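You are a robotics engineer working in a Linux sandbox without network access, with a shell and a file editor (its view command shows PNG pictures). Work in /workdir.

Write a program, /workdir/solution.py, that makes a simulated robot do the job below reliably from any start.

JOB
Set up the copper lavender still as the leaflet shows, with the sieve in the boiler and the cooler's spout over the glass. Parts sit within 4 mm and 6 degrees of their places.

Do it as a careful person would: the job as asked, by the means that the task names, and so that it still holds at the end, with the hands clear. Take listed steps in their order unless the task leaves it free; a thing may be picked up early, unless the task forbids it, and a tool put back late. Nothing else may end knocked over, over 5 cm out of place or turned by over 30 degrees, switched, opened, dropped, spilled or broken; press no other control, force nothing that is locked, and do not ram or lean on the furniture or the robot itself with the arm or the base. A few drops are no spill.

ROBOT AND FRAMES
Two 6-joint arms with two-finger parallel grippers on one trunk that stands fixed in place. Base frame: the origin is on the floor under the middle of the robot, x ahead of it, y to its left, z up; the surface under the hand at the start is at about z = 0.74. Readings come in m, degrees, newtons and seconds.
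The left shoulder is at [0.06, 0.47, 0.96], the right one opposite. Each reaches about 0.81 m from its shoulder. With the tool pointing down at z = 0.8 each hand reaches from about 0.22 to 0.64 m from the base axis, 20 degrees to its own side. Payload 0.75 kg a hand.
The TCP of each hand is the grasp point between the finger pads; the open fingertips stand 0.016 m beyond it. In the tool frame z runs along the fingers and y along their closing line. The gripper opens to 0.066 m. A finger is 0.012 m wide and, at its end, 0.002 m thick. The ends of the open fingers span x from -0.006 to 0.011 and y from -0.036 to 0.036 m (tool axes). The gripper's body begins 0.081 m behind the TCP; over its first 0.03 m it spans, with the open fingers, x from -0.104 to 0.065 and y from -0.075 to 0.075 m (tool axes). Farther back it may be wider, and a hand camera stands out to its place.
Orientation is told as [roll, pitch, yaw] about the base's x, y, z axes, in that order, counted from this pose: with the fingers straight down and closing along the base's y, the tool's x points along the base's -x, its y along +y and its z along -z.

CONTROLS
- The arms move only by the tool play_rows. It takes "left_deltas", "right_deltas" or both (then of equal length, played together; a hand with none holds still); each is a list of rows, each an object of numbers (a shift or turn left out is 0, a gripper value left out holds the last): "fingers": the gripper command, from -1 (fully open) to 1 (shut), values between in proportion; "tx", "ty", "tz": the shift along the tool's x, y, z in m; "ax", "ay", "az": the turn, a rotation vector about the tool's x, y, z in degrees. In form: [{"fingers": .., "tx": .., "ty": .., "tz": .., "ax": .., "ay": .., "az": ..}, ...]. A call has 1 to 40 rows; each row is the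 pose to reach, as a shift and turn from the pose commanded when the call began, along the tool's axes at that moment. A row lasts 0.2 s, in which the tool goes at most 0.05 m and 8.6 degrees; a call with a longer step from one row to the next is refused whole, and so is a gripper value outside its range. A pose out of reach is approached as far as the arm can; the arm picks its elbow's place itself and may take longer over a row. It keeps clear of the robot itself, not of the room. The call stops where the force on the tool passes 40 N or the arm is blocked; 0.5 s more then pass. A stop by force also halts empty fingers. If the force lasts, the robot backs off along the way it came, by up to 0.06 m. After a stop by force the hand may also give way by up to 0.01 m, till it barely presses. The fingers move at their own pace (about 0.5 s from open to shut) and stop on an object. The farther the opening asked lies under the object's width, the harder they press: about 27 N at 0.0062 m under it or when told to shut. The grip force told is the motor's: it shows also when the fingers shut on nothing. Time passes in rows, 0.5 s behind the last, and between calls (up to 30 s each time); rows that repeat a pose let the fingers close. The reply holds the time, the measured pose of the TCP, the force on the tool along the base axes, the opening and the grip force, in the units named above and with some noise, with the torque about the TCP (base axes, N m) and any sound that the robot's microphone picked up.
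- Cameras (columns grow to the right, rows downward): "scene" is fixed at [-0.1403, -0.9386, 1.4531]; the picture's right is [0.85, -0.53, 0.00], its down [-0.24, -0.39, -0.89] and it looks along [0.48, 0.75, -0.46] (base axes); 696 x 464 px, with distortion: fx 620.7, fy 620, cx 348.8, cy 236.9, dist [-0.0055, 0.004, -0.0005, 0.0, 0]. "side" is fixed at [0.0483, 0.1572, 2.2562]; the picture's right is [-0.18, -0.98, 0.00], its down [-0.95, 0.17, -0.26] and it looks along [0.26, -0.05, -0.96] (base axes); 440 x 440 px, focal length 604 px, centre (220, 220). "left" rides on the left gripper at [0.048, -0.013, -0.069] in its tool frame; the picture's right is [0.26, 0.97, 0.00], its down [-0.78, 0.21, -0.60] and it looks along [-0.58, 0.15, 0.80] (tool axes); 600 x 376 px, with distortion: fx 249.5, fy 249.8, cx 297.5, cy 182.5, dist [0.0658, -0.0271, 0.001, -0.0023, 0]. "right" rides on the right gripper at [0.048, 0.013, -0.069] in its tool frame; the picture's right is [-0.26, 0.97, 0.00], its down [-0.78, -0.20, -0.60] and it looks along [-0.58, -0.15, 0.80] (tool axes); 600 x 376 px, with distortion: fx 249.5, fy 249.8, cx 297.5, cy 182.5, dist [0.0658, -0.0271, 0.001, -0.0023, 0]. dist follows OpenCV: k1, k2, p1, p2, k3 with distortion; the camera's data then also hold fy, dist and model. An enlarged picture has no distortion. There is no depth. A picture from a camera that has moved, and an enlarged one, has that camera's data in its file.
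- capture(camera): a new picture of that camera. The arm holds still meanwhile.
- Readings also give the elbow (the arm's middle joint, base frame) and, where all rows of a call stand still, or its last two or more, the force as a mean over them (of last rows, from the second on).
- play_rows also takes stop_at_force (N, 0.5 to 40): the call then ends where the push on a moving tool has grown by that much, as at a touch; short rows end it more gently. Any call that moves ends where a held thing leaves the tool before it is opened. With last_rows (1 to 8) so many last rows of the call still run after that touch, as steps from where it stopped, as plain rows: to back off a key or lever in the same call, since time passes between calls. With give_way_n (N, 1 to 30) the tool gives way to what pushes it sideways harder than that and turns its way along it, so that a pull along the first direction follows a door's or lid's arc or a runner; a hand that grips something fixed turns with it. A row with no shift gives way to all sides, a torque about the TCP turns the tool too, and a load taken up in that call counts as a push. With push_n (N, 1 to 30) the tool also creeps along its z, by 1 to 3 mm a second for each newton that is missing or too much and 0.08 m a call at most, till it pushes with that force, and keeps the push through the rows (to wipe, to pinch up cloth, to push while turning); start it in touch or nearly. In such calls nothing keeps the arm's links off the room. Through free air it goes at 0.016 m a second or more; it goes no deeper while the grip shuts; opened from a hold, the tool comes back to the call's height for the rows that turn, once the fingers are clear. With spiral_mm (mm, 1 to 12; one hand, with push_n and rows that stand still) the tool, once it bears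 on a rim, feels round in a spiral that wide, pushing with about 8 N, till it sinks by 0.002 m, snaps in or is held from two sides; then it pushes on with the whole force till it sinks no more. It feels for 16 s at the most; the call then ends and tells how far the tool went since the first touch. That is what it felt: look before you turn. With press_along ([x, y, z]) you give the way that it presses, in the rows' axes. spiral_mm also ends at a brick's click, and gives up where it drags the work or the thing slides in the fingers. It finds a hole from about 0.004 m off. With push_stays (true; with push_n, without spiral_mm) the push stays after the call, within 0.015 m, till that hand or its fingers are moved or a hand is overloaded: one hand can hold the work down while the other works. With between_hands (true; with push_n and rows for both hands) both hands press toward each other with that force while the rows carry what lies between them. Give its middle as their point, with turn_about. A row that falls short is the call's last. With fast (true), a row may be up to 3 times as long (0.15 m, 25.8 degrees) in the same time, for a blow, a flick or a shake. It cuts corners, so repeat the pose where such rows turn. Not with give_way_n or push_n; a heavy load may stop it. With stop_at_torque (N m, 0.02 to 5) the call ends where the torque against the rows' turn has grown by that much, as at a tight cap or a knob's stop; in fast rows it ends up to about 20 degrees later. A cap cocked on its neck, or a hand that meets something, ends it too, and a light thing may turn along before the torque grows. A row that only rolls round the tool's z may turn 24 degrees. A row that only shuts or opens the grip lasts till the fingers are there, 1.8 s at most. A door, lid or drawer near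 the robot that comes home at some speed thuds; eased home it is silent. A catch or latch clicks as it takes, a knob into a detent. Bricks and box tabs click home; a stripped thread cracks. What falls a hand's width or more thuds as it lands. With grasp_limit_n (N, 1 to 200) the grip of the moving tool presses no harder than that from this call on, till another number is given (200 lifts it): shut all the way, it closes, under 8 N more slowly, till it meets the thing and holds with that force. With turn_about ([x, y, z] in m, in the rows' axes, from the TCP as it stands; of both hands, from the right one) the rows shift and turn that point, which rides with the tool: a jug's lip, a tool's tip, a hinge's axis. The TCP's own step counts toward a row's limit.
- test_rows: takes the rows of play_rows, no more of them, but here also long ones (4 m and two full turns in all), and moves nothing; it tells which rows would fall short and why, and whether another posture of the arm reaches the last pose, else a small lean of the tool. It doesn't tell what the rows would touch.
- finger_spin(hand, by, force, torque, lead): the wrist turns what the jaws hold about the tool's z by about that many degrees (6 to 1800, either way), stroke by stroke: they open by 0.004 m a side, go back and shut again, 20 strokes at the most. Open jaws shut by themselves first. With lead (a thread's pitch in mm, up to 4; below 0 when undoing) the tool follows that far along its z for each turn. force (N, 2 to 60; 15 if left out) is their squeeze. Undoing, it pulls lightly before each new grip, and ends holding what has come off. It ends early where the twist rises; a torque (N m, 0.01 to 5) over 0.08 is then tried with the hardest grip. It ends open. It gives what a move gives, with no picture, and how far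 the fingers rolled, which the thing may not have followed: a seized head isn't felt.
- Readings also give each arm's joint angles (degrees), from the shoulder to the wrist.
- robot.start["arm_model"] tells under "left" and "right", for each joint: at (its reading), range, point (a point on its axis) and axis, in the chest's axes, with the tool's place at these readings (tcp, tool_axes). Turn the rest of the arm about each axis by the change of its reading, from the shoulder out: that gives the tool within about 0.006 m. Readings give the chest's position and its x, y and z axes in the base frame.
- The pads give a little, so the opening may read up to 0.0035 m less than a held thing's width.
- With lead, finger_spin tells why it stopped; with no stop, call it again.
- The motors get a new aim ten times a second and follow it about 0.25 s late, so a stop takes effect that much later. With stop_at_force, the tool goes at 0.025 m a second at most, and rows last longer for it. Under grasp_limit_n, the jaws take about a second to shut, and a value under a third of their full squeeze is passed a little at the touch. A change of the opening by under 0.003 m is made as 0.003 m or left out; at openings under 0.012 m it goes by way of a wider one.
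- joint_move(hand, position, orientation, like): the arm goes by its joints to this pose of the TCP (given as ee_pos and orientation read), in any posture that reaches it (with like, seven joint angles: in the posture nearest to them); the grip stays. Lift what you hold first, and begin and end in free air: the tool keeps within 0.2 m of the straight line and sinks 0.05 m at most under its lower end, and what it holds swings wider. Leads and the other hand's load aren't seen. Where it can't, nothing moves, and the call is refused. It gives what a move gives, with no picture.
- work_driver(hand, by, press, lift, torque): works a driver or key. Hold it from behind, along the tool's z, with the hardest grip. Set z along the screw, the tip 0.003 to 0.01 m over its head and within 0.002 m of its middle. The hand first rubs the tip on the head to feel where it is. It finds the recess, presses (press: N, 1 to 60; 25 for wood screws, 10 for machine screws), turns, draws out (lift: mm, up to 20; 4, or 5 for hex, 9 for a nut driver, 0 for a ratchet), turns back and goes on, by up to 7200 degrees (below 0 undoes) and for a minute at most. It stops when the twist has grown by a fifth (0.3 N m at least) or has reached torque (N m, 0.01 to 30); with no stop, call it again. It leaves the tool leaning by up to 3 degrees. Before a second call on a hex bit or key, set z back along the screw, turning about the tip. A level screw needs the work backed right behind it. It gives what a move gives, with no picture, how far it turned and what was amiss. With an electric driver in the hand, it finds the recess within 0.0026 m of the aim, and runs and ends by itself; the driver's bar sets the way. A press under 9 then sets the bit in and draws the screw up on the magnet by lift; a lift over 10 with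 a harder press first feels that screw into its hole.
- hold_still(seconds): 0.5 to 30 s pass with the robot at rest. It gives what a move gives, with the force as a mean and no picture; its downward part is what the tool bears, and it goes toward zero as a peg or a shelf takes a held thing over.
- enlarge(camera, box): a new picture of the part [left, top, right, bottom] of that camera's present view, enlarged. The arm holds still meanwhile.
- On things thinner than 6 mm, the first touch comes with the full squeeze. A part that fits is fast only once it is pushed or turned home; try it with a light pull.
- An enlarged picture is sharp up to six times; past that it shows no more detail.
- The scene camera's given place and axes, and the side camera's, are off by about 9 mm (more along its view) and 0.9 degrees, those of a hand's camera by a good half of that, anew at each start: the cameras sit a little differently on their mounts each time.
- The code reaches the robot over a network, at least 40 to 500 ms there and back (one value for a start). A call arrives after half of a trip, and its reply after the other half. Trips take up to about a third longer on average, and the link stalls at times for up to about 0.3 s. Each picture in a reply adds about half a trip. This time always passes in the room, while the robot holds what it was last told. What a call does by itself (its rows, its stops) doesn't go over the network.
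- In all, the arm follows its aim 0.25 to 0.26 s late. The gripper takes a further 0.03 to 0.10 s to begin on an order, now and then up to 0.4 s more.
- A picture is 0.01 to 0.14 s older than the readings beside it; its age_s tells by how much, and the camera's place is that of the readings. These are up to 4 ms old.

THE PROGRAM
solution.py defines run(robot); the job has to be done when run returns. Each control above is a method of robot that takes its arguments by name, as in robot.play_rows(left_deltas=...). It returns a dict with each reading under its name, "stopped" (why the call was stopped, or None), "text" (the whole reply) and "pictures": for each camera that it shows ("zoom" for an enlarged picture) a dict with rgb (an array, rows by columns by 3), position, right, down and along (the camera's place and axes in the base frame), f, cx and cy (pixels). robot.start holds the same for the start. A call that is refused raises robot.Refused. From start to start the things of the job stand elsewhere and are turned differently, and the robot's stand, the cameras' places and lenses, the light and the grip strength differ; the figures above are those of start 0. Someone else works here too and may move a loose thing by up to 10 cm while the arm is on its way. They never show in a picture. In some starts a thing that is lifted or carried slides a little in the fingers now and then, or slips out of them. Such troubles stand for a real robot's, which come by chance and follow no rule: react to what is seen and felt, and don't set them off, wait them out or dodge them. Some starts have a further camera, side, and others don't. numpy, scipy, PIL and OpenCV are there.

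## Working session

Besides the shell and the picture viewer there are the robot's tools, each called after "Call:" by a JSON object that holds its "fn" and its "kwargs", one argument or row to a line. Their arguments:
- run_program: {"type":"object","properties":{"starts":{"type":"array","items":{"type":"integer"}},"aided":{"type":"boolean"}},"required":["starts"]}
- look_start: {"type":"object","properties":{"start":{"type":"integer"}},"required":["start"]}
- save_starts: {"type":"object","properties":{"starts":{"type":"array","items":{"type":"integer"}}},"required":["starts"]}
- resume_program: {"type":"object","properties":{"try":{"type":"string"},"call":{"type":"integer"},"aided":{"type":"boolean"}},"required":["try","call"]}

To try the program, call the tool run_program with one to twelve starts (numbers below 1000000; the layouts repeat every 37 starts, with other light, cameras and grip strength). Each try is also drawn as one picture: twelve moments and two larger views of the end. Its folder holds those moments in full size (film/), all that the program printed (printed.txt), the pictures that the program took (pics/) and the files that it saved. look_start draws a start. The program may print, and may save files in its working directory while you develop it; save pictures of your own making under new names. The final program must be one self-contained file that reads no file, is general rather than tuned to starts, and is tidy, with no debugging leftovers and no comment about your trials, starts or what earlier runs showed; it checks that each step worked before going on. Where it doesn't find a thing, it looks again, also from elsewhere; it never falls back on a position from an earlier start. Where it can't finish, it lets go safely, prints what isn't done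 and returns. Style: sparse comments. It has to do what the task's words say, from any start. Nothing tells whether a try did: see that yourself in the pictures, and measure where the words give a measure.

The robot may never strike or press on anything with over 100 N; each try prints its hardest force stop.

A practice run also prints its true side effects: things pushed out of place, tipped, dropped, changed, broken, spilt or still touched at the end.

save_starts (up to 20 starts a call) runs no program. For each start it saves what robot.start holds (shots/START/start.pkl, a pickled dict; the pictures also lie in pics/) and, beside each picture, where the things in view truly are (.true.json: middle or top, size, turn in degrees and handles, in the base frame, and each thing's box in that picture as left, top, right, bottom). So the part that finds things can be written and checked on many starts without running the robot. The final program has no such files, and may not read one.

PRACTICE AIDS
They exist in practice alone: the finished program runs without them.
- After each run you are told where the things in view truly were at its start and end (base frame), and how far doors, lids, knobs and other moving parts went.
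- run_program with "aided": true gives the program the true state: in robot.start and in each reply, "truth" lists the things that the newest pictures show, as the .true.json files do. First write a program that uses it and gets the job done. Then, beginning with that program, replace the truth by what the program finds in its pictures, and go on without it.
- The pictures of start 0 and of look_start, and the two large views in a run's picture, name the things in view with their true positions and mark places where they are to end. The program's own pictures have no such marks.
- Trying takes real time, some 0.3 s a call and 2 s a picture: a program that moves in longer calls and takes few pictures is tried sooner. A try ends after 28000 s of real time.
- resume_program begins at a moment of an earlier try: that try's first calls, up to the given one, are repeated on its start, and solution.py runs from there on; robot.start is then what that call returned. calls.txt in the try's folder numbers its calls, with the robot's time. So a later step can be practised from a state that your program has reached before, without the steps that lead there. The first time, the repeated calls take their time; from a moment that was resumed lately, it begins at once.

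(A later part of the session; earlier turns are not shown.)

View /workdir/view/a.png

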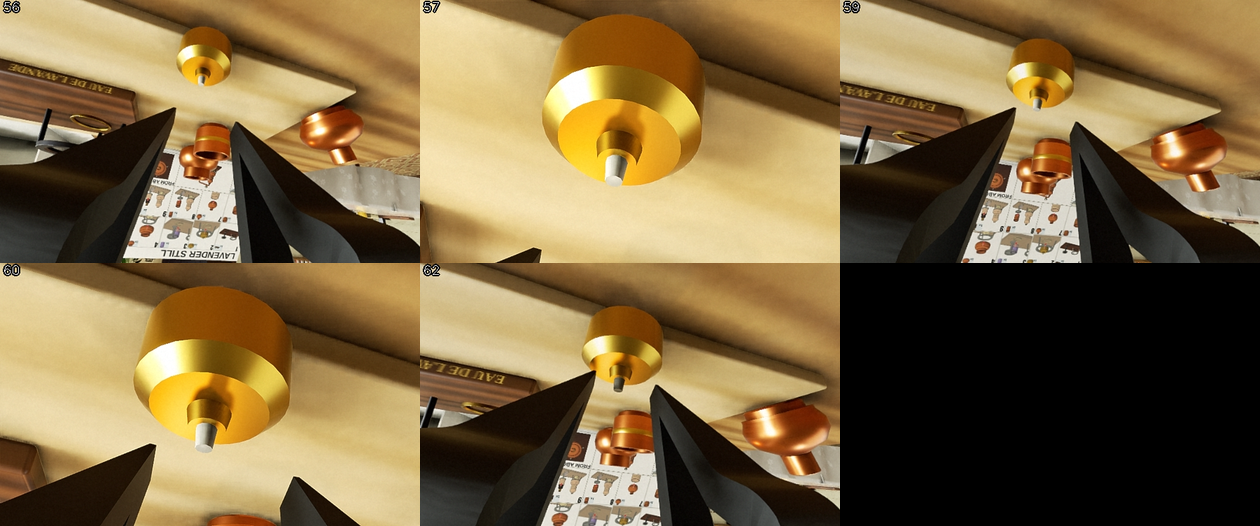

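```bash
cd /workdir; ls; wc -l src/*.py; ls runs | tail -30; grep mount runs/015_*/dbg.txt | head -80
```

```text
__pycache__
bak
pics
runs
shots
solution.py
src
start0
tools
view
  326 src/a_geom.py
  159 src/b_shapes.py
  267 src/c_vision.py
  137 src/c_wfind.py
  279 src/d_arm.py
  216 src/e_cell.py
  200 src/f_locate.py
  215 src/g_plan.py
  162 src/h_handle.py
  123 src/i_job.py
 2084 total
011_start5
012_start12
012_start15
012_start18
012_start2
012_start27
012_start34
012_start36
012_start5
012_start7
012_start8
013_start34
014_start15
014_start2
014_start27
014_start28
014_start36
014_start4
014_start7
014_start9
015_start11
015_start15
015_start16
015_start2
015_start27
015_start3
015_start32
015_start34
015_start36
015_start7
runs/015_start11/dbg.txt:[6] right mount [-10.01  -3.81  -0.73  -0.14  -0.06   0.06] (0.6898339584212283, 293)
runs/015_start11/dbg.txt:[8] right mount [-9.87 -3.78 -0.76 -0.15 -0.14  0.05] (0.6784980259350326, 311)
runs/015_start11/dbg.txt:[10] right mount [-9.8  -3.75 -0.79 -0.14 -0.21  0.06] (0.7011292960218611, 313)
runs/015_start11/dbg.txt:[16] left mount [ 7.87  2.63 11.92 -0.52  0.11  0.54] (0.5329191109288032, 321)
runs/015_start11/dbg.txt:[18] left mount [ 7.97  3.86 12.48 -0.52  0.12  1.04] (0.5086365376485714, 317)
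runs/015_start11/dbg.txt:[20] left mount [ 8.01  5.1  12.79 -0.43  0.22  1.41] (0.4755234304892873, 314)
runs/015_start15/dbg.txt:[6] right mount [  4.06  -2.42 -13.02  -0.43  -0.33  -0.18] (0.6638187940015572, 252)
runs/015_start15/dbg.txt:[8] right mount [  4.24  -2.41 -13.45  -0.48  -0.35  -0.16] (0.7045644122033317, 278)
runs/015_start15/dbg.txt:[10] right mount [  4.28  -2.35 -13.5   -0.47  -0.37  -0.12] (0.7023212942442372, 287)
runs/015_start15/dbg.txt:[16] left mount [-1.49  4.58  4.02  0.21  0.02 -0.24] (0.6693956094667946, 311)
runs/015_start15/dbg.txt:[18] left mount [-1.5   4.42  4.02  0.16 -0.01 -0.38] (0.7004954901550086, 316)
runs/015_start15/dbg.txt:[20] left mount [-1.51  4.3   4.18  0.11 -0.06 -0.43] (0.7423240702672936, 316)
runs/015_start16/dbg.txt:[6] right mount [ 2.12 -5.88  5.15  0.52  0.2  -0.85] (0.6948787624614299, 315)
runs/015_start16/dbg.txt:[8] right mount [ 2.2  -5.78  4.97  0.55  0.19 -0.79] (0.6619771237119456, 318)
runs/015_start16/dbg.txt:[10] right mount [ 2.13 -5.63  5.07  0.6   0.18 -0.71] (0.6405926393319638, 317)
runs/015_start16/dbg.txt:[16] left mount [11.87 -5.24 -8.02  0.42  0.02 -0.02] (0.7628905051723797, 271)
runs/015_start16/dbg.txt:[18] left mount [12.08 -5.31 -8.59  0.44  0.02 -0.06] (0.7072980265127594, 284)
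runs/015_start16/dbg.txt:[20] left mount [12.05 -5.39 -8.49  0.42 -0.02 -0.13] (0.680319925935499, 303)
runs/015_start2/dbg.txt:[6] right mount [ 0.89 -3.21 -0.61 -0.32 -0.12  0.28] (0.7560914875146589, 297)
runs/015_start2/dbg.txt:[8] right mount [ 0.71 -3.12 -0.2  -0.3  -0.14  0.38] (0.7165065569534876, 307)
runs/015_start2/dbg.txt:[10] right mount [ 0.64 -3.08  0.07 -0.28 -0.18  0.42] (0.682698234559487, 315)
runs/015_start2/dbg.txt:[16] left mount [  5.7   -4.18 -10.12   0.29   0.     0.23] (0.751342554020097, 253)
runs/015_start2/dbg.txt:[18] left mount [  5.63  -4.18 -10.12   0.27   0.01   0.23] (0.6552864773338698, 281)
runs/015_start2/dbg.txt:[20] left mount [ 5.47 -4.22 -9.75  0.21  0.01  0.17] (0.6416609391940615, 288)
runs/015_start27/dbg.txt:[6] right mount [-2.15  1.27 -4.11 -0.08 -0.3   0.52] (0.6936242447356202, 277)
runs/015_start27/dbg.txt:[8] right mount [-2.39  1.4  -3.59 -0.02 -0.33  0.66] (0.648954920218402, 296)
runs/015_start27/dbg.txt:[10] right mount [-2.35  1.58 -3.61  0.02 -0.36  0.75] (0.6488886528237843, 313)
runs/015_start27/dbg.txt:[16] left mount [ 2.75 -1.19 -6.99  0.18 -0.1   0.2 ] (0.6823385384896832, 281)
runs/015_start27/dbg.txt:[18] left mount [ 2.52 -0.98 -6.46  0.26 -0.12  0.22] (0.701535365173417, 295)
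runs/015_start27/dbg.txt:[20] left mount [ 2.57 -1.07 -6.47  0.24 -0.16  0.18] (0.7064266073165518, 309)
runs/015_start3/dbg.txt:[6] right mount [-1.22 -3.11  8.29 -0.03 -0.18 -0.22] (0.6640181702790061, 313)
runs/015_start3/dbg.txt:[8] right mount [-1.26 -3.    8.34  0.01 -0.18 -0.12] (0.6699810540635612, 331)
runs/015_start3/dbg.txt:[10] right mount [-1.38 -2.89  8.58  0.04 -0.19 -0.05] (0.6739414634223404, 318)
runs/015_start3/dbg.txt:[16] left mount [-2.43  2.3   1.7   0.06  0.18 -0.07] (0.6659698796531971, 303)
runs/015_start3/dbg.txt:[18] left mount [-2.49  2.25  1.86  0.02  0.17 -0.11] (0.6490217294486793, 309)
runs/015_start3/dbg.txt:[20] left mount [-2.58  2.17  2.22 -0.03  0.12 -0.16] (0.6752100303755358, 318)
runs/015_start32/dbg.txt:[6] right mount [ 4.84 -1.59 -3.49 -0.3  -0.32 -0.57] (0.7456723871998312, 290)
runs/015_start32/dbg.txt:[8] right mount [ 4.84 -1.65 -3.4  -0.35 -0.4  -0.55] (0.6418485087908662, 299)
runs/015_start32/dbg.txt:[10] right mount [ 4.95 -1.51 -3.48 -0.31 -0.46 -0.49] (0.6740881201559878, 311)
runs/015_start32/dbg.txt:[16] left mount [-2.79 -5.69  2.15  0.56 -0.24 -0.03] (0.7206203706879093, 293)
runs/015_start32/dbg.txt:[18] left mount [-3.06 -5.77  2.77  0.5  -0.28 -0.17] (0.6926285251628566, 304)
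runs/015_start32/dbg.txt:[20] left mount [-3.1  -5.9   2.89  0.46 -0.29 -0.25] (0.6755203592375054, 308)
runs/015_start34/dbg.txt:[6] right mount [ 7.23 -0.43 -6.89 -0.48  0.17 -0.38] (0.771320158112623, 281)
runs/015_start34/dbg.txt:[8] right mount [ 7.21 -0.48 -6.88 -0.54  0.16 -0.37] (0.7882559198223742, 299)
runs/015_start34/dbg.txt:[10] right mount [ 7.2  -0.46 -6.84 -0.56  0.14 -0.33] (0.8012928988246087, 299)
runs/015_start34/dbg.txt:[16] left mount [-1.18 -3.48  0.43 -0.38 -0.01  0.1 ] (0.6801553358824362, 285)
runs/015_start34/dbg.txt:[18] left mount [-1.3  -3.53  0.77 -0.45 -0.07  0.04] (0.7667097739462041, 304)
runs/015_start34/dbg.txt:[20] left mount [-1.34 -3.64  0.94 -0.48 -0.11 -0.05] (0.7700957453876723, 314)
runs/015_start36/dbg.txt:[6] right mount [ 6.44 -3.35 -9.98  0.22 -0.19 -0.2 ] (0.607043921355407, 271)
runs/015_start36/dbg.txt:[8] right mount [  6.63  -3.34 -10.27   0.21  -0.25  -0.2 ] (0.6814265358825171, 287)
runs/015_start36/dbg.txt:[10] right mount [  6.63  -3.2  -10.23   0.27  -0.28  -0.15] (0.6413138369577082, 295)
runs/015_start36/dbg.txt:[16] left mount [ 5.43  1.49 -4.85  0.01  0.33 -0.34] (0.6612825123849994, 280)
runs/015_start36/dbg.txt:[18] left mount [ 5.34  1.34 -4.72 -0.02  0.33 -0.44] (0.7463797303919295, 292)
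runs/015_start36/dbg.txt:[20] left mount [ 5.29  1.19 -4.68 -0.07  0.32 -0.51] (0.7164676207893741, 301)
runs/015_start7/dbg.txt:[6] right mount [-2.8   1.74  3.13 -0.48 -0.08 -0.5 ] (0.6537110606068766, 305)
runs/015_start7/dbg.txt:[8] right mount [-2.87  1.8   3.39 -0.49 -0.15 -0.43] (0.6416030319313616, 309)
runs/015_start7/dbg.txt:[10] right mount [-2.73  1.9   3.08 -0.51 -0.16 -0.38] (0.6163587342930313, 312)
runs/015_start7/dbg.txt:[16] left mount [ 2.15 -6.66  0.64  0.33 -0.21  0.07] (0.7334674421456012, 290)
runs/015_start7/dbg.txt:[18] left mount [ 2.12 -6.7   0.63  0.35 -0.21  0.01] (0.7380233755486824, 306)
runs/015_start7/dbg.txt:[20] left mount [ 2.02 -6.77  0.89  0.33 -0.24 -0.06] (0.6404999703102512, 319)
```

```bash
cd /workdir; cat src/d_arm.py
```

```text
# ---------------------------------------------------------------- arms
# Joint vectors leave out the reading's idle third joint and count the left arm's rolls like the right's.

UPPER_ARM = np.array([0.0595, 0, 0.3])
FOREARM, WRIST_TO_TCP = 0.3, 0.1997
JOINT_LOW = np.array([-150, -95, 25, -160, 9, -170]) * DEG
JOINT_HIGH = np.array([150, 65, 165, 160, 121, 170]) * DEG
JOINT_WEIGHT = np.array([1, 1, 3, 1, 1, 1])
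JOINT_EASE = np.array([20, 15, 25, 50, 15, 30]) * DEG
FINGERS_DOWN = np.diag([-1.0, 1.0, -1.0])
FRICTION = np.array([0.12, 0.85, 0.52, 0.22, 0.36, 0.25]) * DEG
SOFTNESS = np.array([0, 0.13, 0.11, 0.8, 0.45, 1.0]) * DEG


UNITS = np.r_[[MM] * 3, [DEG] * 3]  #dbg
class Trouble(Exception):
    """A step did not go as planned."""


class Change(Trouble):
    """A part has moved, through no fault of the plan."""


def links(q):
    """Elbow, wrist, tool pose and joint axes at the joints q, seen from the shoulder."""
    R, turns, axes = np.eye(3), [], []
    for k, axis in enumerate((2, 1, 1, 2, 1, 2)):
        R = R @ about(axis, q[..., k])
        turns.append(R)
        axes.append(R[..., axis])
    elbow = turns[1] @ UPPER_ARM
    wrist = elbow + turns[2][..., 2] * FOREARM
    return elbow, wrist, pose(wrist + R[..., 2] * WRIST_TO_TCP, R), np.stack(axes, -2)


def joints_for(T):
    """Joints for tool poses seen from the shoulder, with the elbow up and the wrist bent."""
    w = T[..., :3, 3] - WRIST_TO_TCP * T[..., :3, 2]
    upper, lean = norm(UPPER_ARM), math.atan2(UPPER_ARM[0], UPPER_ARM[2])
    c = ((w * w).sum(-1) - upper ** 2 - FOREARM ** 2) / (2 * upper * FOREARM)
    bend = np.arccos(np.clip(c, -1, 1))
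    q1 = np.arctan2(w[..., 1], w[..., 0])
    q2 = (np.arctan2(norm(w[..., :2]), w[..., 2]) - lean
          - np.arctan2(FOREARM * np.sin(bend), upper + FOREARM * np.cos(bend)))
    M = np.swapaxes(about(2, q1) @ about(1, q2 + lean + bend), -1, -2) @ T[..., :3, :3]
    return np.stack([q1, q2, lean + bend, np.arctan2(M[..., 1, 2], M[..., 0, 2]),
                     np.arccos(np.clip(M[..., 2, 2], -1, 1)), np.arctan2(M[..., 2, 1], -M[..., 2, 0])], -1)


def weight_on(q):
    """Roughly the torque that the arm's own weight puts on each joint."""
    elbow, wrist, T, axes = links(q)
    hand = 0.9 * (0.075 * T[..., :3, 2] - 0.012 * T[..., :3, 0])
    forearm = hand + 1.35 * (wrist - elbow)
    whole = forearm + 2.36 * elbow
    return (np.cross(np.stack([whole, whole, forearm, hand, hand, hand], -2), -9.8 * EZ) * axes).sum(-1)


def strain(Q):
    """0 for an easy posture, rising towards the joints' limits and infinite beyond them."""
    room = np.minimum(Q - JOINT_LOW, JOINT_HIGH - Q)
    return np.where((room > 0).all(-1), np.maximum(0, 1 - room / JOINT_EASE) ** 2 @ JOINT_WEIGHT, np.inf)


def eased(n):
    s = np.arange(1, n + 1) / n
    return s if n < 3 else (1 - np.cos(math.pi * s)) / 2


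def hand_turn(heading, tilt, spin=0.0):
    """Tool axes with the fingers leaning from straight down towards `heading`."""
    return about(2, heading) @ about(1, -np.asarray(tilt)) @ about(2, spin) @ FINGERS_DOWN


def between(A, B, shares):
    """Poses on the straight way from A to B."""
    d = difference(B, A) * np.asarray(shares)[:, None]
    return pose(A[:3, 3] + d[:, :3], turn(d[:, 3:]) @ A[:3, :3])


def offset(x):
    return pose(x[..., :3], turn(x[..., 3:6]))


class Arm:
    """One arm. Its readings are some degrees off, so a model of their errors is learnt from its camera:
    joint offsets, give under weight, the shoulder's place, the tool's, and a part that drifts as it moves."""

    DRIFT = np.r_[[0.7 * MM] * 3, [0.2 * DEG] * 3]
    ERRORS = np.r_[np.array([3.5, 1.5, 1.5, 3.5, 3.5, 3.5]) * DEG, np.array([0, 0.15, 0.25, 0.7, 0.7, 0.7]) * DEG,
                   np.array([40, 40, 7]) * MM, np.array([0.5, 0.5, 0.5]) * DEG,
                   np.array([2.5, 2.5, 2.5]) * MM, np.array([0.5, 0.5, 0.5]) * DEG, DRIFT]

    def __init__(self, robot, name):
        self.robot, self.name, self.side = robot, name, 1 if name == "left" else -1
        start = robot.start
        self.shoulder = np.array(start["chest position"]) + start["arm_model"][name]["point"][1]
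        self.x, self.P = np.zeros(len(self.ERRORS)), np.diag(self.ERRORS ** 2)
        self.push = {1: np.zeros(6), -1: np.zeros(6)}
        self.command = self.reading(start)
        self.q, self.held, self.held_width = joints_for(self.command), None, 0
        self.told_mount = inverse(shifted(self.command, self.shoulder)) @ camera_pose(start["pictures"][name])
        self.mount = Frame(self.told_mount.copy(), cov=spread(5, 0.5))
        self.aim_opening, self.adrift, self.setbacks = FULL_OPENING, False, []
        self.take(start)

    def reading(self, reply):
        R = Rotation.from_euler("xyz", reply[self.name + "_orientation"], degrees=True).as_matrix()
        return pose(reply[self.name + "_ee_pos"] - self.shoulder, R @ FINGERS_DOWN)

    def take(self, reply):
        self.opening = reply[self.name + "_gripper_width"]
        self.squeeze = reply[self.name + "_grasp_force"]  #dbg
        self.moved_to(joints_for(self.reading(reply)))

    def moved_to(self, q):
        kept = math.exp(-0.02 - norm(q - self.q) / (25 * DEG))
        decay = np.r_[np.ones(24), [kept] * 6]
        self.x, self.P = self.x * decay, self.P * np.outer(decay, decay)
        self.P[24:, 24:] += np.diag(self.DRIFT ** 2 * (1 - kept ** 2))
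        self.q = q
        self.renew()

    def renew(self):
        T = self.place(self.q)
        near = self.place(self.q, self.x + 1e-6 * np.eye(len(self.x)))
        self.slopes = np.c_[near[:, :3, 3] - T[:3, 3], turn_of(near[:, :3, :3] @ T[:3, :3].T)].T / 1e-6
        self.tool = Frame(T, cov=self.slopes @ self.P @ self.slopes.T)
        if self.held:
            self.held.parent = self.tool

    def learn(self, seen):
        """Takes in the tool's pose and spread as fitted to a picture."""
        before = self.x
        self.renew()
        for _ in range(3):
            gain = self.P @ self.slopes.T @ np.linalg.inv(self.tool.cov)
            self.x = before + gain @ (difference(seen.T, self.tool.T) + self.slopes @ (self.x - before))
            rest = np.eye(len(before)) - gain @ self.slopes
            self.renew()
        self.P = rest @ self.P @ rest.T + gain @ (seen.cov + spread(0.3, 0.08)) @ gain.T
        self.renew()

    def place(self, q, x=None):
        """Where the tool truly is at the read joints q."""
        x = self.x if x is None else x
        T = links(q + x[..., :6] + x[..., 6:12] * weight_on(q))[2]
        return shifted(offset(x[..., 12:18]) @ T @ offset(x[..., 18:24] + x[..., 24:]), self.shoulder)

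    def joints(self, T):
        """The joints to read with the tool truly at T."""
        x = self.x
        q = joints_for(inverse(offset(x[12:18])) @ shifted(T, -self.shoulder) @ inverse(offset(x[18:24] + x[24:])))
        stretched = q[..., 2] < 11.3 * DEG
        q = q - x[:6]
        q = q - x[6:12] * weight_on(q - x[6:12] * weight_on(q))
        q[..., 2] = np.where(stretched, 0, q[..., 2])
        return q

    def fingers(self, tool=None):
        return [Body("finger", FINGERS[s], pose(EY * s * self.opening / 2), tool or self.tool) for s in (-1, 1)]

    def still_holds(self):
        return self.opening > max(self.held_width - 0.006, 0.35 * self.held_width)

    def holding_pose(self):
        """The command that keeps the arm where it is."""
        return links(self.q - SOFTNESS * weight_on(self.q) + (self.push[1] + self.push[-1]) / 2)[2]

    def play(self, commands, openings=None):
        """Plays commanded poses, splitting steps that are too long for a row."""
        rows, last = [], self.command
        for k, T in enumerate(commands):
            d = difference(T, last)
            n = int(max(norm(d[:3]) / 0.048, norm(d[3:]) / (8.2 * DEG))) + 1
            self.aim_opening = self.aim_opening if openings is None else openings[k]
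            rows += [(M, self.aim_opening) for M in between(last, T, np.arange(1, n + 1) / n)]
            last = T
        for k in range(0, len(rows), 40):
            deltas = []
            for T, opening in rows[k:k + 40]:
                D = inverse(self.command) @ T
                values = np.r_[D[:3, 3], turn_of(D) / DEG, np.clip(1 - 2 * opening / FULL_OPENING, -1, 1)]
                deltas.append(dict(zip(("tx", "ty", "tz", "ax", "ay", "az", "fingers"), values.tolist())))
            reply = self.robot.play_rows(**{self.name + "_deltas": deltas})
            self.command = T
            self.take(reply)
            if reply["stopped"] or "out of reach" in reply["text"]:
                self.command, self.adrift = self.holding_pose(), True
                kind = Change if self.held and not self.still_holds() else Trouble
                raise kind(f"the {self.name} arm stopped: {reply['stopped'] or 'out of reach'}")

    def follow(self, Q, free=True):
        """Moves through the joint rows Q. Each joint's command leads it by its friction and then relaxes;
        in free air the lead is corrected by how far off the joint ends."""
        Q = np.r_[self.q[None], Q]
        steps = np.diff(Q, axis=0)
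        ways = np.sign(steps) * (np.abs(steps).sum(0) > 0.02 * DEG)
        ways = np.r_[ways[:1], ways, ways[-1:], ways[-1:], np.zeros((1, 6))]
        Q = np.r_[Q, Q[-1:], Q[-1:], Q[-1:]]
        lead = ways * FRICTION + (1 + ways) / 2 * self.push[1] + (1 - ways) / 2 * self.push[-1]
        self.play(links(Q - SOFTNESS * weight_on(Q) + lead)[2])
        if free:
            miss = np.clip(Q[-1] - self.q, -0.5 * DEG, 0.5 * DEG)
            for way in (1, -1):
                self.push[way] = np.clip(self.push[way] + 0.6 * miss * (ways[-2] == way), -1.5 * DEG, 1.5 * DEG)

    def go(self, T, speed=0.1, free=True):
        """Moves the tool straight to T."""
        d = difference(T, self.tool.T)
        n = int(max(norm(d[:3]), norm(d[3:]) * 0.2) / speed / 0.2) + 1
        Q = self.joints(between(self.tool.T, T, eased(n)))
        if (Q[:, 2] < 16 * DEG).any() or np.abs(np.diff(np.r_[self.q[None], Q], axis=0)).max() > 1:
            raise Trouble(f"the {self.name} arm can't go straight there")
        self.follow(Q, free)

    def creep(self, T, pivot=np.zeros(3), within=0.0008):
        """Goes to T, and corrects by the joint readings till the tool's point `pivot` is nearly there."""
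        for _ in range(4):
            miss = difference(T, self.tool.T, pivot)
            if norm(miss[:2]) < within and abs(miss[2]) < 2 * within and norm(miss[3:]) < 0.8 * DEG:
                return
            self.go(T, 0.06)
            within *= 1.15

    def reached(self, T, pivot):
        if norm(difference(T, self.tool.T, pivot)[:3]) > 0.007:
            raise Trouble(f"the {self.name} arm falls short")

    @contextlib.contextmanager
    def trying(self, T):
        """Notes the posture at T as one to avoid, if the step within goes wrong."""
        try:
            yield
        except Trouble as trouble:
            if not isinstance(trouble, Change):
                self.setbacks.append(self.joints(T))
            raise

    def set_opening(self, opening, step=0.008):
        n = int(abs(opening - self.opening) / step) + 1
        self.play([self.command] * (n + 1), np.r_[np.linspace(self.opening, opening, n + 1)[1:], opening])

    def jump(self, T):
        """Goes to T by the robot's own joint move, which also tells what is commanded."""
        q = np.insert(joints_for(shifted(T, -self.shoulder)), 2, 0) / DEG
        q = q * (np.array([-1, 1, 1, 1, -1, 1, -1]) if self.side > 0 else 1)
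        angles = Rotation.from_matrix(T[:3, :3] @ FINGERS_DOWN).as_euler("xyz", degrees=True)
        self.take(self.robot.joint_move(hand=self.name, position=T[:3, 3].tolist(), orientation=angles.tolist(),
                                        like=q.tolist()))
        self.command, self.adrift = shifted(T, -self.shoulder), False

    def picture(self, box=None):
        if box is None:
            pic = self.robot.capture(camera=self.name)["pictures"][self.name]
        else:
            pic = self.robot.enlarge(camera=self.name, box=box)["pictures"]["zoom"]
        view = View(pic, Frame(self.mount.T, self.tool))
        view.screens = self.fingers()
        return view

    def close_up(self, wide, point, radius):
        """An enlarged picture of the surroundings of a point, if the wide picture shows it."""
        uv = wide.project(point)
        if not wide.inside(uv, -20):
            return []
        half = np.clip(radius * wide.f[0] / norm(point - wide.eye()), 32, 130) * wide.size / wide.size[1]
        uv = np.clip(uv, half, wide.size - half)
        return [self.picture([int(v) for v in np.r_[uv - half, uv + half]])]

    def calibrate(self):
        """Finds how the camera sits on the hand, from the fingers in its pictures."""
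        for opening in (0.033, 0.05, FULL_OPENING):
            self.set_opening(opening, 0.017)
            view = self.picture()
            view.frame, view.screens = self.mount, []
            self.mount.cov = self.mount.cov + spread(0.5, 0.1)
            edges = fit([view], self.fingers(Frame(np.eye(4))), [self.mount])
            print(self.name, "mount", (difference(self.mount.T, self.told_mount) / UNITS).round(2), agreement(edges))  #dbg
```

```bash
cd /workdir; cat src/c_vision.py; cat tools/replay.py
```

```text
# ---------------------------------------------------------------- fitting shapes to pictures

def spread(shift, tilt, spin=None, height=None):
    """A covariance for a nudge, from deviations in mm and degrees."""
    height = shift if height is None else height
    spin = tilt if spin is None else spin
    return np.diag(np.r_[np.array([shift, shift, height]) * MM, np.array([tilt, tilt, spin]) * DEG] ** 2)


class Frame:
    """A pose within a parent frame, with how well it is known."""

    def __init__(self, T, parent=None, cov=None, pivot=np.zeros(3)):
        self.T, self.parent, self.cov, self.pivot = T, parent, cov, pivot

    def world(self):
        return self.T if self.parent is None else self.parent.world() @ self.T

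    def chain(self):
        return [self] + (self.parent.chain() if self.parent else [])

    def slopes(self, P, G):
        """How G . P changes as this frame is nudged, for world points P that ride with it."""
        R = self.parent.world()[:3, :3] if self.parent else np.eye(3)
        return np.c_[G @ R, np.cross(P - carry(self.world(), self.pivot), G) @ R]


class Body(Frame):
    def __init__(self, name, shape, T, parent=None, cov=None):
        super().__init__(T, parent, cov, shape.centre)
        self.name, self.shape = name, shape

    def centre(self):
        return carry(self.world(), self.shape.centre)


class Part(Body):
    """A part of the kit. `play` is added to its spread after each look; `misses` counts the looks in a row
    that should have shown it and did not; `plain` tells whether the pictures left no doubt how it is turned."""

    def __init__(self, name, T):
        super().__init__(name, KIT[name].shape, T)
        self.kind, self.seated, self.misses, self.plain = KIT[name], False, 0, True
        self.doubt(3, 7)

    def doubt(self, shift, tilt, height=None):
        """Sets how far the part may be off, in mm and degrees; a height goes along its axis."""
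        axes = np.kron(np.eye(2), self.T[:3, :3])
        spin = 0.3 if self.kind.round and len(self.shape.solids) == 1 else max(tilt, 3)
        self.cov = axes @ spread(shift, tilt, spin, height) @ axes.T
        self.play = self.cov / 16


def camera_pose(pic):
    R = np.stack([pic["right"], pic["down"], pic["along"]], 1)
    return pose(pic["position"], Rotation.from_matrix(R).as_matrix())


class View:
    """One picture, taken by the camera at `frame`."""

    def __init__(self, pic, frame):
        self.frame, self.rgb = frame, np.asarray(pic["rgb"])
        self.f = np.array([pic["f"], pic.get("fy", pic["f"])])
        self.c = np.array([pic["cx"], pic["cy"]]) - PIXEL_ORIGIN
        self.dist = np.array(pic.get("dist", np.zeros(5)), float)
        self.size = np.array(self.rgb.shape[1::-1])
        smooth = cv2.GaussianBlur(self.rgb.astype(np.float32), (0, 0), 0.7)
        gx = cv2.Scharr(smooth, -1, 1, 0, scale=1 / 32)
        gy = cv2.Scharr(smooth, -1, 0, 1, scale=1 / 32)
        self.tensor = np.dstack([(gx * gx).sum(2), (gx * gy).sum(2), (gy * gy).sum(2)])
        self.screens = []

    def eye(self):
        return self.frame.world()[:3, 3]

    def project(self, P):
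        Q = carry(inverse(self.frame.world()), P)
        return np.where(Q[..., 2:] > 0.01, self.on_picture(Q[..., :2] / np.maximum(Q[..., 2:], 1e-3)), -1e4)

    def on_picture(self, xy):
        if self.dist.any():
            x, y = np.moveaxis(xy / np.maximum(norm(xy)[..., None] / 4, 1), -1, 0)
            k1, k2, p1, p2, k3 = self.dist.tolist()
            r2 = np.minimum(x * x + y * y, 2.6)
            s = 1 + r2 * (k1 + r2 * (k2 + r2 * k3))
            xy = np.stack([x * s + 2 * p1 * x * y + p2 * (r2 + 2 * x * x),
                           y * s + 2 * p2 * x * y + p1 * (r2 + 2 * y * y)], -1)
        return np.clip(xy * self.f + self.c, -8e3, 8e3)

    def inside(self, uv, margin=3):
        return ((uv > margin) & (uv < self.size - 1 - margin)).all(-1)

    def faces(self, body):
        """Whether some of the body may lie in the picture."""
        c = carry(inverse(self.frame.world()), body.centre())
        low, high = -self.c / self.f, (self.size - self.c) / self.f
        sides = unit([(1, 0, -low[0]), (0, 1, -low[1]), (-1, 0, high[0]), (0, -1, high[1])])
        return (sides @ c > -body.shape.radius).all()

    def sample(self, image, uv):
        uv = uv.astype(np.float32).reshape(len(uv), -1, 2)
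        return cv2.remap(image, uv, None, cv2.INTER_LINEAR, borderMode=cv2.BORDER_REPLICATE)

    def hidden(self, P, bodies):
        out, eye = np.zeros(len(P), bool), self.eye()
        for b in list(bodies) + self.screens:
            live = ~out
            if live.any() and self.faces(b):
                Ti = inverse(b.world())
                out[live] = b.shape.blocks(carry(Ti, P[live]), carry(Ti, eye))
        return out


PIXEL_ORIGIN = 0.5


class Edges:
    """The edge points that a body should show in a view, and the picture's edges near each."""

    def __init__(self, view, body, others, reach, spacing=3.0):
        self.view, self.body = view, body
        W, eye = body.world(), view.eye()
        rows, first = [], 0
        for k, s in enumerate(body.shape.solids):
            if s.drawn:
                P, D, N, rim, ok = s.outline(carry(inverse(W), eye))
                rows.append(np.c_[P, D, N, rim, first + np.arange(len(P)), np.full(len(P), k)][ok])
                first += len(P)
        rows = np.concatenate(rows)
        P, D, N = carry(W, rows[:, :3]), rows[:, 3:6] @ W[:3, :3].T, rows[:, 6:9] @ W[:3, :3].T
        uv = view.project(P)
        t = view.project(P + 1e-4 * D) - uv
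        keep = np.nonzero(view.inside(uv) & (norm(np.cross(D, unit(P - eye))) > 0.15))[0]
        self.expected = len(keep)
        if len(keep):
            lifted = P[keep] + 0.3 * MM * N[keep] + 1.2 * MM * unit(eye - P[keep])
            keep = keep[~view.hidden(lifted, [body] + [b for b in others if b is not body])]
        if len(keep):
            keep = keep[np.argsort(-rows[keep, 9], kind="stable")]
            cells = np.floor(uv[keep] / spacing).astype(int) @ [1, 4096]
            keep = keep[np.unique(cells, return_index=True)[1]]
        self.P, self.uv, self.rim = P[keep], uv[keep], rows[keep, 9] > 0
        self.index, self.solid = rows[keep, 10].astype(int), rows[keep, 11].astype(int)
        self.count = len(keep)
        if not self.count:
            return
        n = unit(t[keep])[:, ::-1] * [1, -1]
        G = np.stack([((view.project(self.P + 1e-5 * e) - self.uv) * n).sum(1) / 1e-5 for e in np.eye(3)], 1)
        sign = np.where((G * N[keep]).sum(1) < 0, -1.0, 1.0)[:, None]
        self.n, self.G = n * sign, G * sign
        self.blur = np.hypot(1, 0.2 * MM * norm(G))[:, None]
        self.read(reach)

    def read(self, reach):
        self.reach = reach = int(reach)
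        steps = np.arange(-reach - 1, reach + 2)
        at = self.uv[:, None] + steps[:, None] * self.n[:, None]
        J = self.view.sample(self.view.tensor, at)
        nx, ny = self.n[:, :1], self.n[:, 1:]
        across = np.maximum(J[..., 0] * nx * nx + 2 * J[..., 1] * nx * ny + J[..., 2] * ny * ny, 0)
        g = np.sqrt(across)
        a, b, c = g[:, :-2], g[:, 1:-1], g[:, 2:]
        aligned = (across / (J[..., 0] + J[..., 2] + 1.0))[:, 1:-1] ** 6
        peak = (b > a) & (b >= c) & self.view.inside(at[:, 1:-1], 1)
        bend = np.maximum(2 * b - a - c, 1e-6)
        self.strength = np.where(peak, aligned * b * b / (b * b + 50) * bend / (bend + 0.6), 0)
        self.offset = steps[1:-1] + np.where(peak, 0.5 * (c - a) / bend, 0)

    def slopes(self, free):
        mine, cameras = self.body.chain(), self.view.frame.chain()
        return np.concatenate([((f in mine) - (f in cameras)) * f.slopes(self.P, self.G) for f in free], 1)

    def support(self, width=0.9):
        """For each point, how clear an edge lies on it (0 to 1)."""
        if not self.count:
            return np.zeros(0)
        return (self.strength * np.exp(-0.5 * (self.offset / self.blur / width) ** 2)).max(1)


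def stacked_cov(free):
    C = np.zeros((6 * len(free), 6 * len(free)))
    for k, f in enumerate(free):
        C[6 * k:6 * k + 6, 6 * k:6 * k + 6] = (f.cov + f.cov.T) / 2 + 1e-11 * np.eye(6)
    return C


def search(J, strength, weight, L, start, rng):
    """The likeliest nudge within the prior (L L') by repeated sampling; J gives pixels per nudge."""
    reach = strength.shape[1] // 2
    A = J @ L
    scale = np.linalg.svd(A, compute_uv=False)[0] / math.sqrt(len(A))
    rows = np.arange(len(A)) * strength.shape[1]
    H = A.T @ A / len(A)
    z = np.r_[np.zeros((1, len(L))), rng.standard_normal((2500, len(L)))]
    shift = J @ start
    width = float(np.clip(scale / 3, 1.0, 5.0))
    while True:
        k = np.arange(-int(2.5 * width), int(2.5 * width) + 1)
        table = np.zeros_like(strength)
        padded = np.pad(strength, ((0, 0), (k[-1], k[-1])))
        for j in k:
            np.maximum(table, padded[:, k[-1] + j:][:, :table.shape[1]] * math.exp(-0.5 * (j / width) ** 2), out=table)
        table[:, [0, -1]] = 0
        table = (table * weight[:, None]).astype(np.float32).ravel()
        step = np.linalg.cholesky(np.linalg.inv(np.eye(len(L)) * 2 + H * (3 / width ** 2)))
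        for _ in range(3):
            at = np.clip(z @ A.T + shift + reach + 0.5, 0, 2 * reach).astype(np.int32) + rows
            score = table[at].sum(1) * 0.35 - 0.5 * (z * z).sum(1)
            best = z[np.argsort(-score)[:40]]
            z = np.r_[best, np.repeat(best, 20, 0) + rng.standard_normal((800, len(L))) @ step.T]
        if width <= 1.0:
            return start + L @ best[0]
        width = max(1.0, width / 1.8)


def fit(views, bodies, free, others=(), wide=True, rounds=3, keep=True, guess=()):
    """Moves the frames in `free` till the bodies' edges lie on the pictures'. Returns the edges."""
    rng = np.random.default_rng(0)
    prior, C = [f.T.copy() for f in free], stacked_cov(free)
    info, L = np.linalg.inv(C), np.linalg.cholesky(C)
    for f, T in zip(free, guess):
        f.T = T
    scene = list(bodies) + [b for b in others if b not in bodies]
    H = info
    for k in range(rounds + 1):
        edges = [e for v in views for b in bodies if v.faces(b) for e in [Edges(v, b, scene, 4)] if e.count]
        if not edges or k == rounds:
            break
        J = np.concatenate([e.slopes(free) for e in edges])
        back = np.concatenate([difference(T, f.T, f.pivot) for T, f in zip(prior, free)])
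        d = np.zeros(len(C))
        weight = np.concatenate([np.where(e.rim, 1.0, 0.7) for e in edges])
        blur = np.concatenate([e.blur for e in edges])
        if wide and k == 0:
            reach = np.clip(3 * np.percentile(norm(J @ L), 90) + 3, 5, 90)
            for e in edges:
                e.read(reach)
        strength = np.concatenate([e.strength for e in edges])
        offset = np.concatenate([e.offset for e in edges])
        if wide and k == 0:
            pick = rng.permutation(len(J))[:500]
            d = search(J[pick], strength[pick], weight[pick] * len(J) / len(pick), L, back, rng)
        top = np.argsort(-strength * np.exp(-0.5 * ((offset - (J @ d)[:, None]) / 3) ** 2), 1)[:, :3]
        strength, offset = np.take_along_axis(strength, top, 1), np.take_along_axis(offset, top, 1)
        for width in (1.6, 1.3, 1.0, 1.0, 0.8, 0.8) if k < rounds - 1 else (1.0, 0.8, 0.7, 0.7, 0.7):
            p = strength * np.exp(-0.5 * ((offset - (J @ d)[:, None]) / blur / width) ** 2)
            p *= (weight / (p.sum(1) + 0.15))[:, None] / (EDGE_NOISE * blur) ** 2
            H = info + J.T @ (J * p.sum(1)[:, None])
            d = np.linalg.solve(H, info @ back + J.T @ (p * offset).sum(1))
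        for i, f in enumerate(free):
            f.T = nudged(f.T, d[6 * i:6 * i + 6], f.pivot)
    if keep:
        C = np.linalg.inv(H)
        for i, f in enumerate(free):
            f.cov = C[6 * i:6 * i + 6, 6 * i:6 * i + 6]
    return edges


EDGE_NOISE = 1.5


def agreement(edges, body=None):
    """The mean edge support of a body's points, and their number."""
    s = [e.support() for e in edges if body is None or e.body is body]
    s = np.concatenate(s) if s else np.zeros(0)
    return (float(s.mean()) if len(s) else 0.0), len(s)
from dev import *
import S
def read_log(run):
    out=[]; f=open(glob.glob(f'/workdir/runs/*{run}/log.pkl')[-1] if not os.path.exists(run) else run,'rb')
    while True:
        try: out.append(pickle.load(f))
        except EOFError: return out
def log_of(r,s): return read_log('/workdir/runs/%03d_start%d/log.pkl'%(r,s))
class Done(BaseException): pass
class Replay:
    class Refused(Exception): pass
    def __init__(s,L,upto=1e9): s.L=L; s.i=1; s.start=L[0][2]; s.upto=upto
    def __getattr__(s,n):
        def f(**k):
            if s.i>=min(len(s.L),s.upto): raise Done('end')
            m,kk,r=s.L[s.i]
            if m!=n: raise Done(f'diverged at {s.i}: {n} vs {m}')
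            s.i+=1
            if 'refused' in r: raise s.Refused(r['refused'])
            return r
        return f
def pics(L,idx,out='../view/a.png',cols=2,scale=1):
    ims=[]
    for i in idx:
        im=list(L[i][2]['pictures'].values())[0]['rgb'].copy(); cv2.putText(im,str(i),(4,16),0,.6,(0,0,0),3); cv2.putText(im,str(i),(4,16),0,.6,(255,255,255),1); ims.append(im)
    mont(ims,out,cols,scale)
def shots(L,a,b): return [i for i in range(a,min(b+1,len(L))) if L[i][0] in('capture','enlarge')]
if __name__=='__main__':
    r,s,a,b=map(int,sys.argv[1:5]); L=log_of(r,s); idx=shots(L,a,b)
    if len(sys.argv)>5: idx=[i for i in idx if L[i][0]=='capture']
    pics(L,idx,cols=3 if len(idx)>4 else 2,scale=.7 if len(idx)>4 else 1)
    for i in range(a,min(b+1,len(L))):
        n,k,x=L[i]
        if 't' in x and n=='play_rows':
            h=list(k)[0].split('_')[0]; print(i,h,len(k[h+'_deltas']),'t',x['t'],'w',x[h+'_gripper_width'],'F',x[h+'_grasp_force'],x[h+'_contact_force'],x['stopped'] or '',[l for l in x['text'].split('\n') if 'sound' in l.lower()])
def commands(L):
    """absolute commanded poses for each play_rows call"""
    C={}; out={}
    for i,(n,k,r) in enumerate(L):
        if n=='joint_move' and 'refused' not in r: C[k['hand']]=pose(k['position'],Rotation.from_euler('xyz',k['orientation'],degrees=True).as_matrix()@FINGERS_DOWN)
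        if n=='play_rows':
            h=list(k)[0].split('_')[0]; out[i]=np.array([C[h]@pose([d['tx'],d['ty'],d['tz']],turn(np.array([d['ax'],d['ay'],d['az']])*DEG)) for d in k[h+'_deltas']]); C[h]=out[i][-1]
    return out
def rerun(r,s,upto=1e9,script=None,quiet=True):
    """runs the solution.py of that try on its log; returns the module's namespace"""
    L=log_of(r,s); src=open('/workdir/runs/%03d_start%d/solution.py'%(r,s)).read() if script is None else script
    ns={'__name__':'x'}; here=os.getcwd(); os.chdir('/tmp'); exec(compile(src,'solution.py','exec'),ns); os.chdir(here)
    R=Replay(L,upto); ns['Rec']=lambda r:r; ns['print']=(lambda *a:None) if quiet else (lambda *a:print('[%d]'%R.i,*a)); ns['KEEP']=True
    class Seen(dict):
        def append(s,x):
            s[R.i]=x
            for k in list(s)[:-14]: del s[k]
    ns['SEEN']=Seen(); C=ns['Cell']; init=C.__init__
    def init2(self,robot): ns['cell']=self; init(self,robot)
    C.__init__=init2
    try: ns['run'](R)
    except Done as e: print(e)
    return ns
def show(ns,keys,which=(0,1),out='../view/a.png',cols=2,scale=1):
    ims=[overlay(v,ns['SEEN'][k][1],1,label=str(k)) for k in keys for j,v in enumerate(ns['SEEN'][k][0]) if j in which]
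    mont(ims,out,cols,scale)
```

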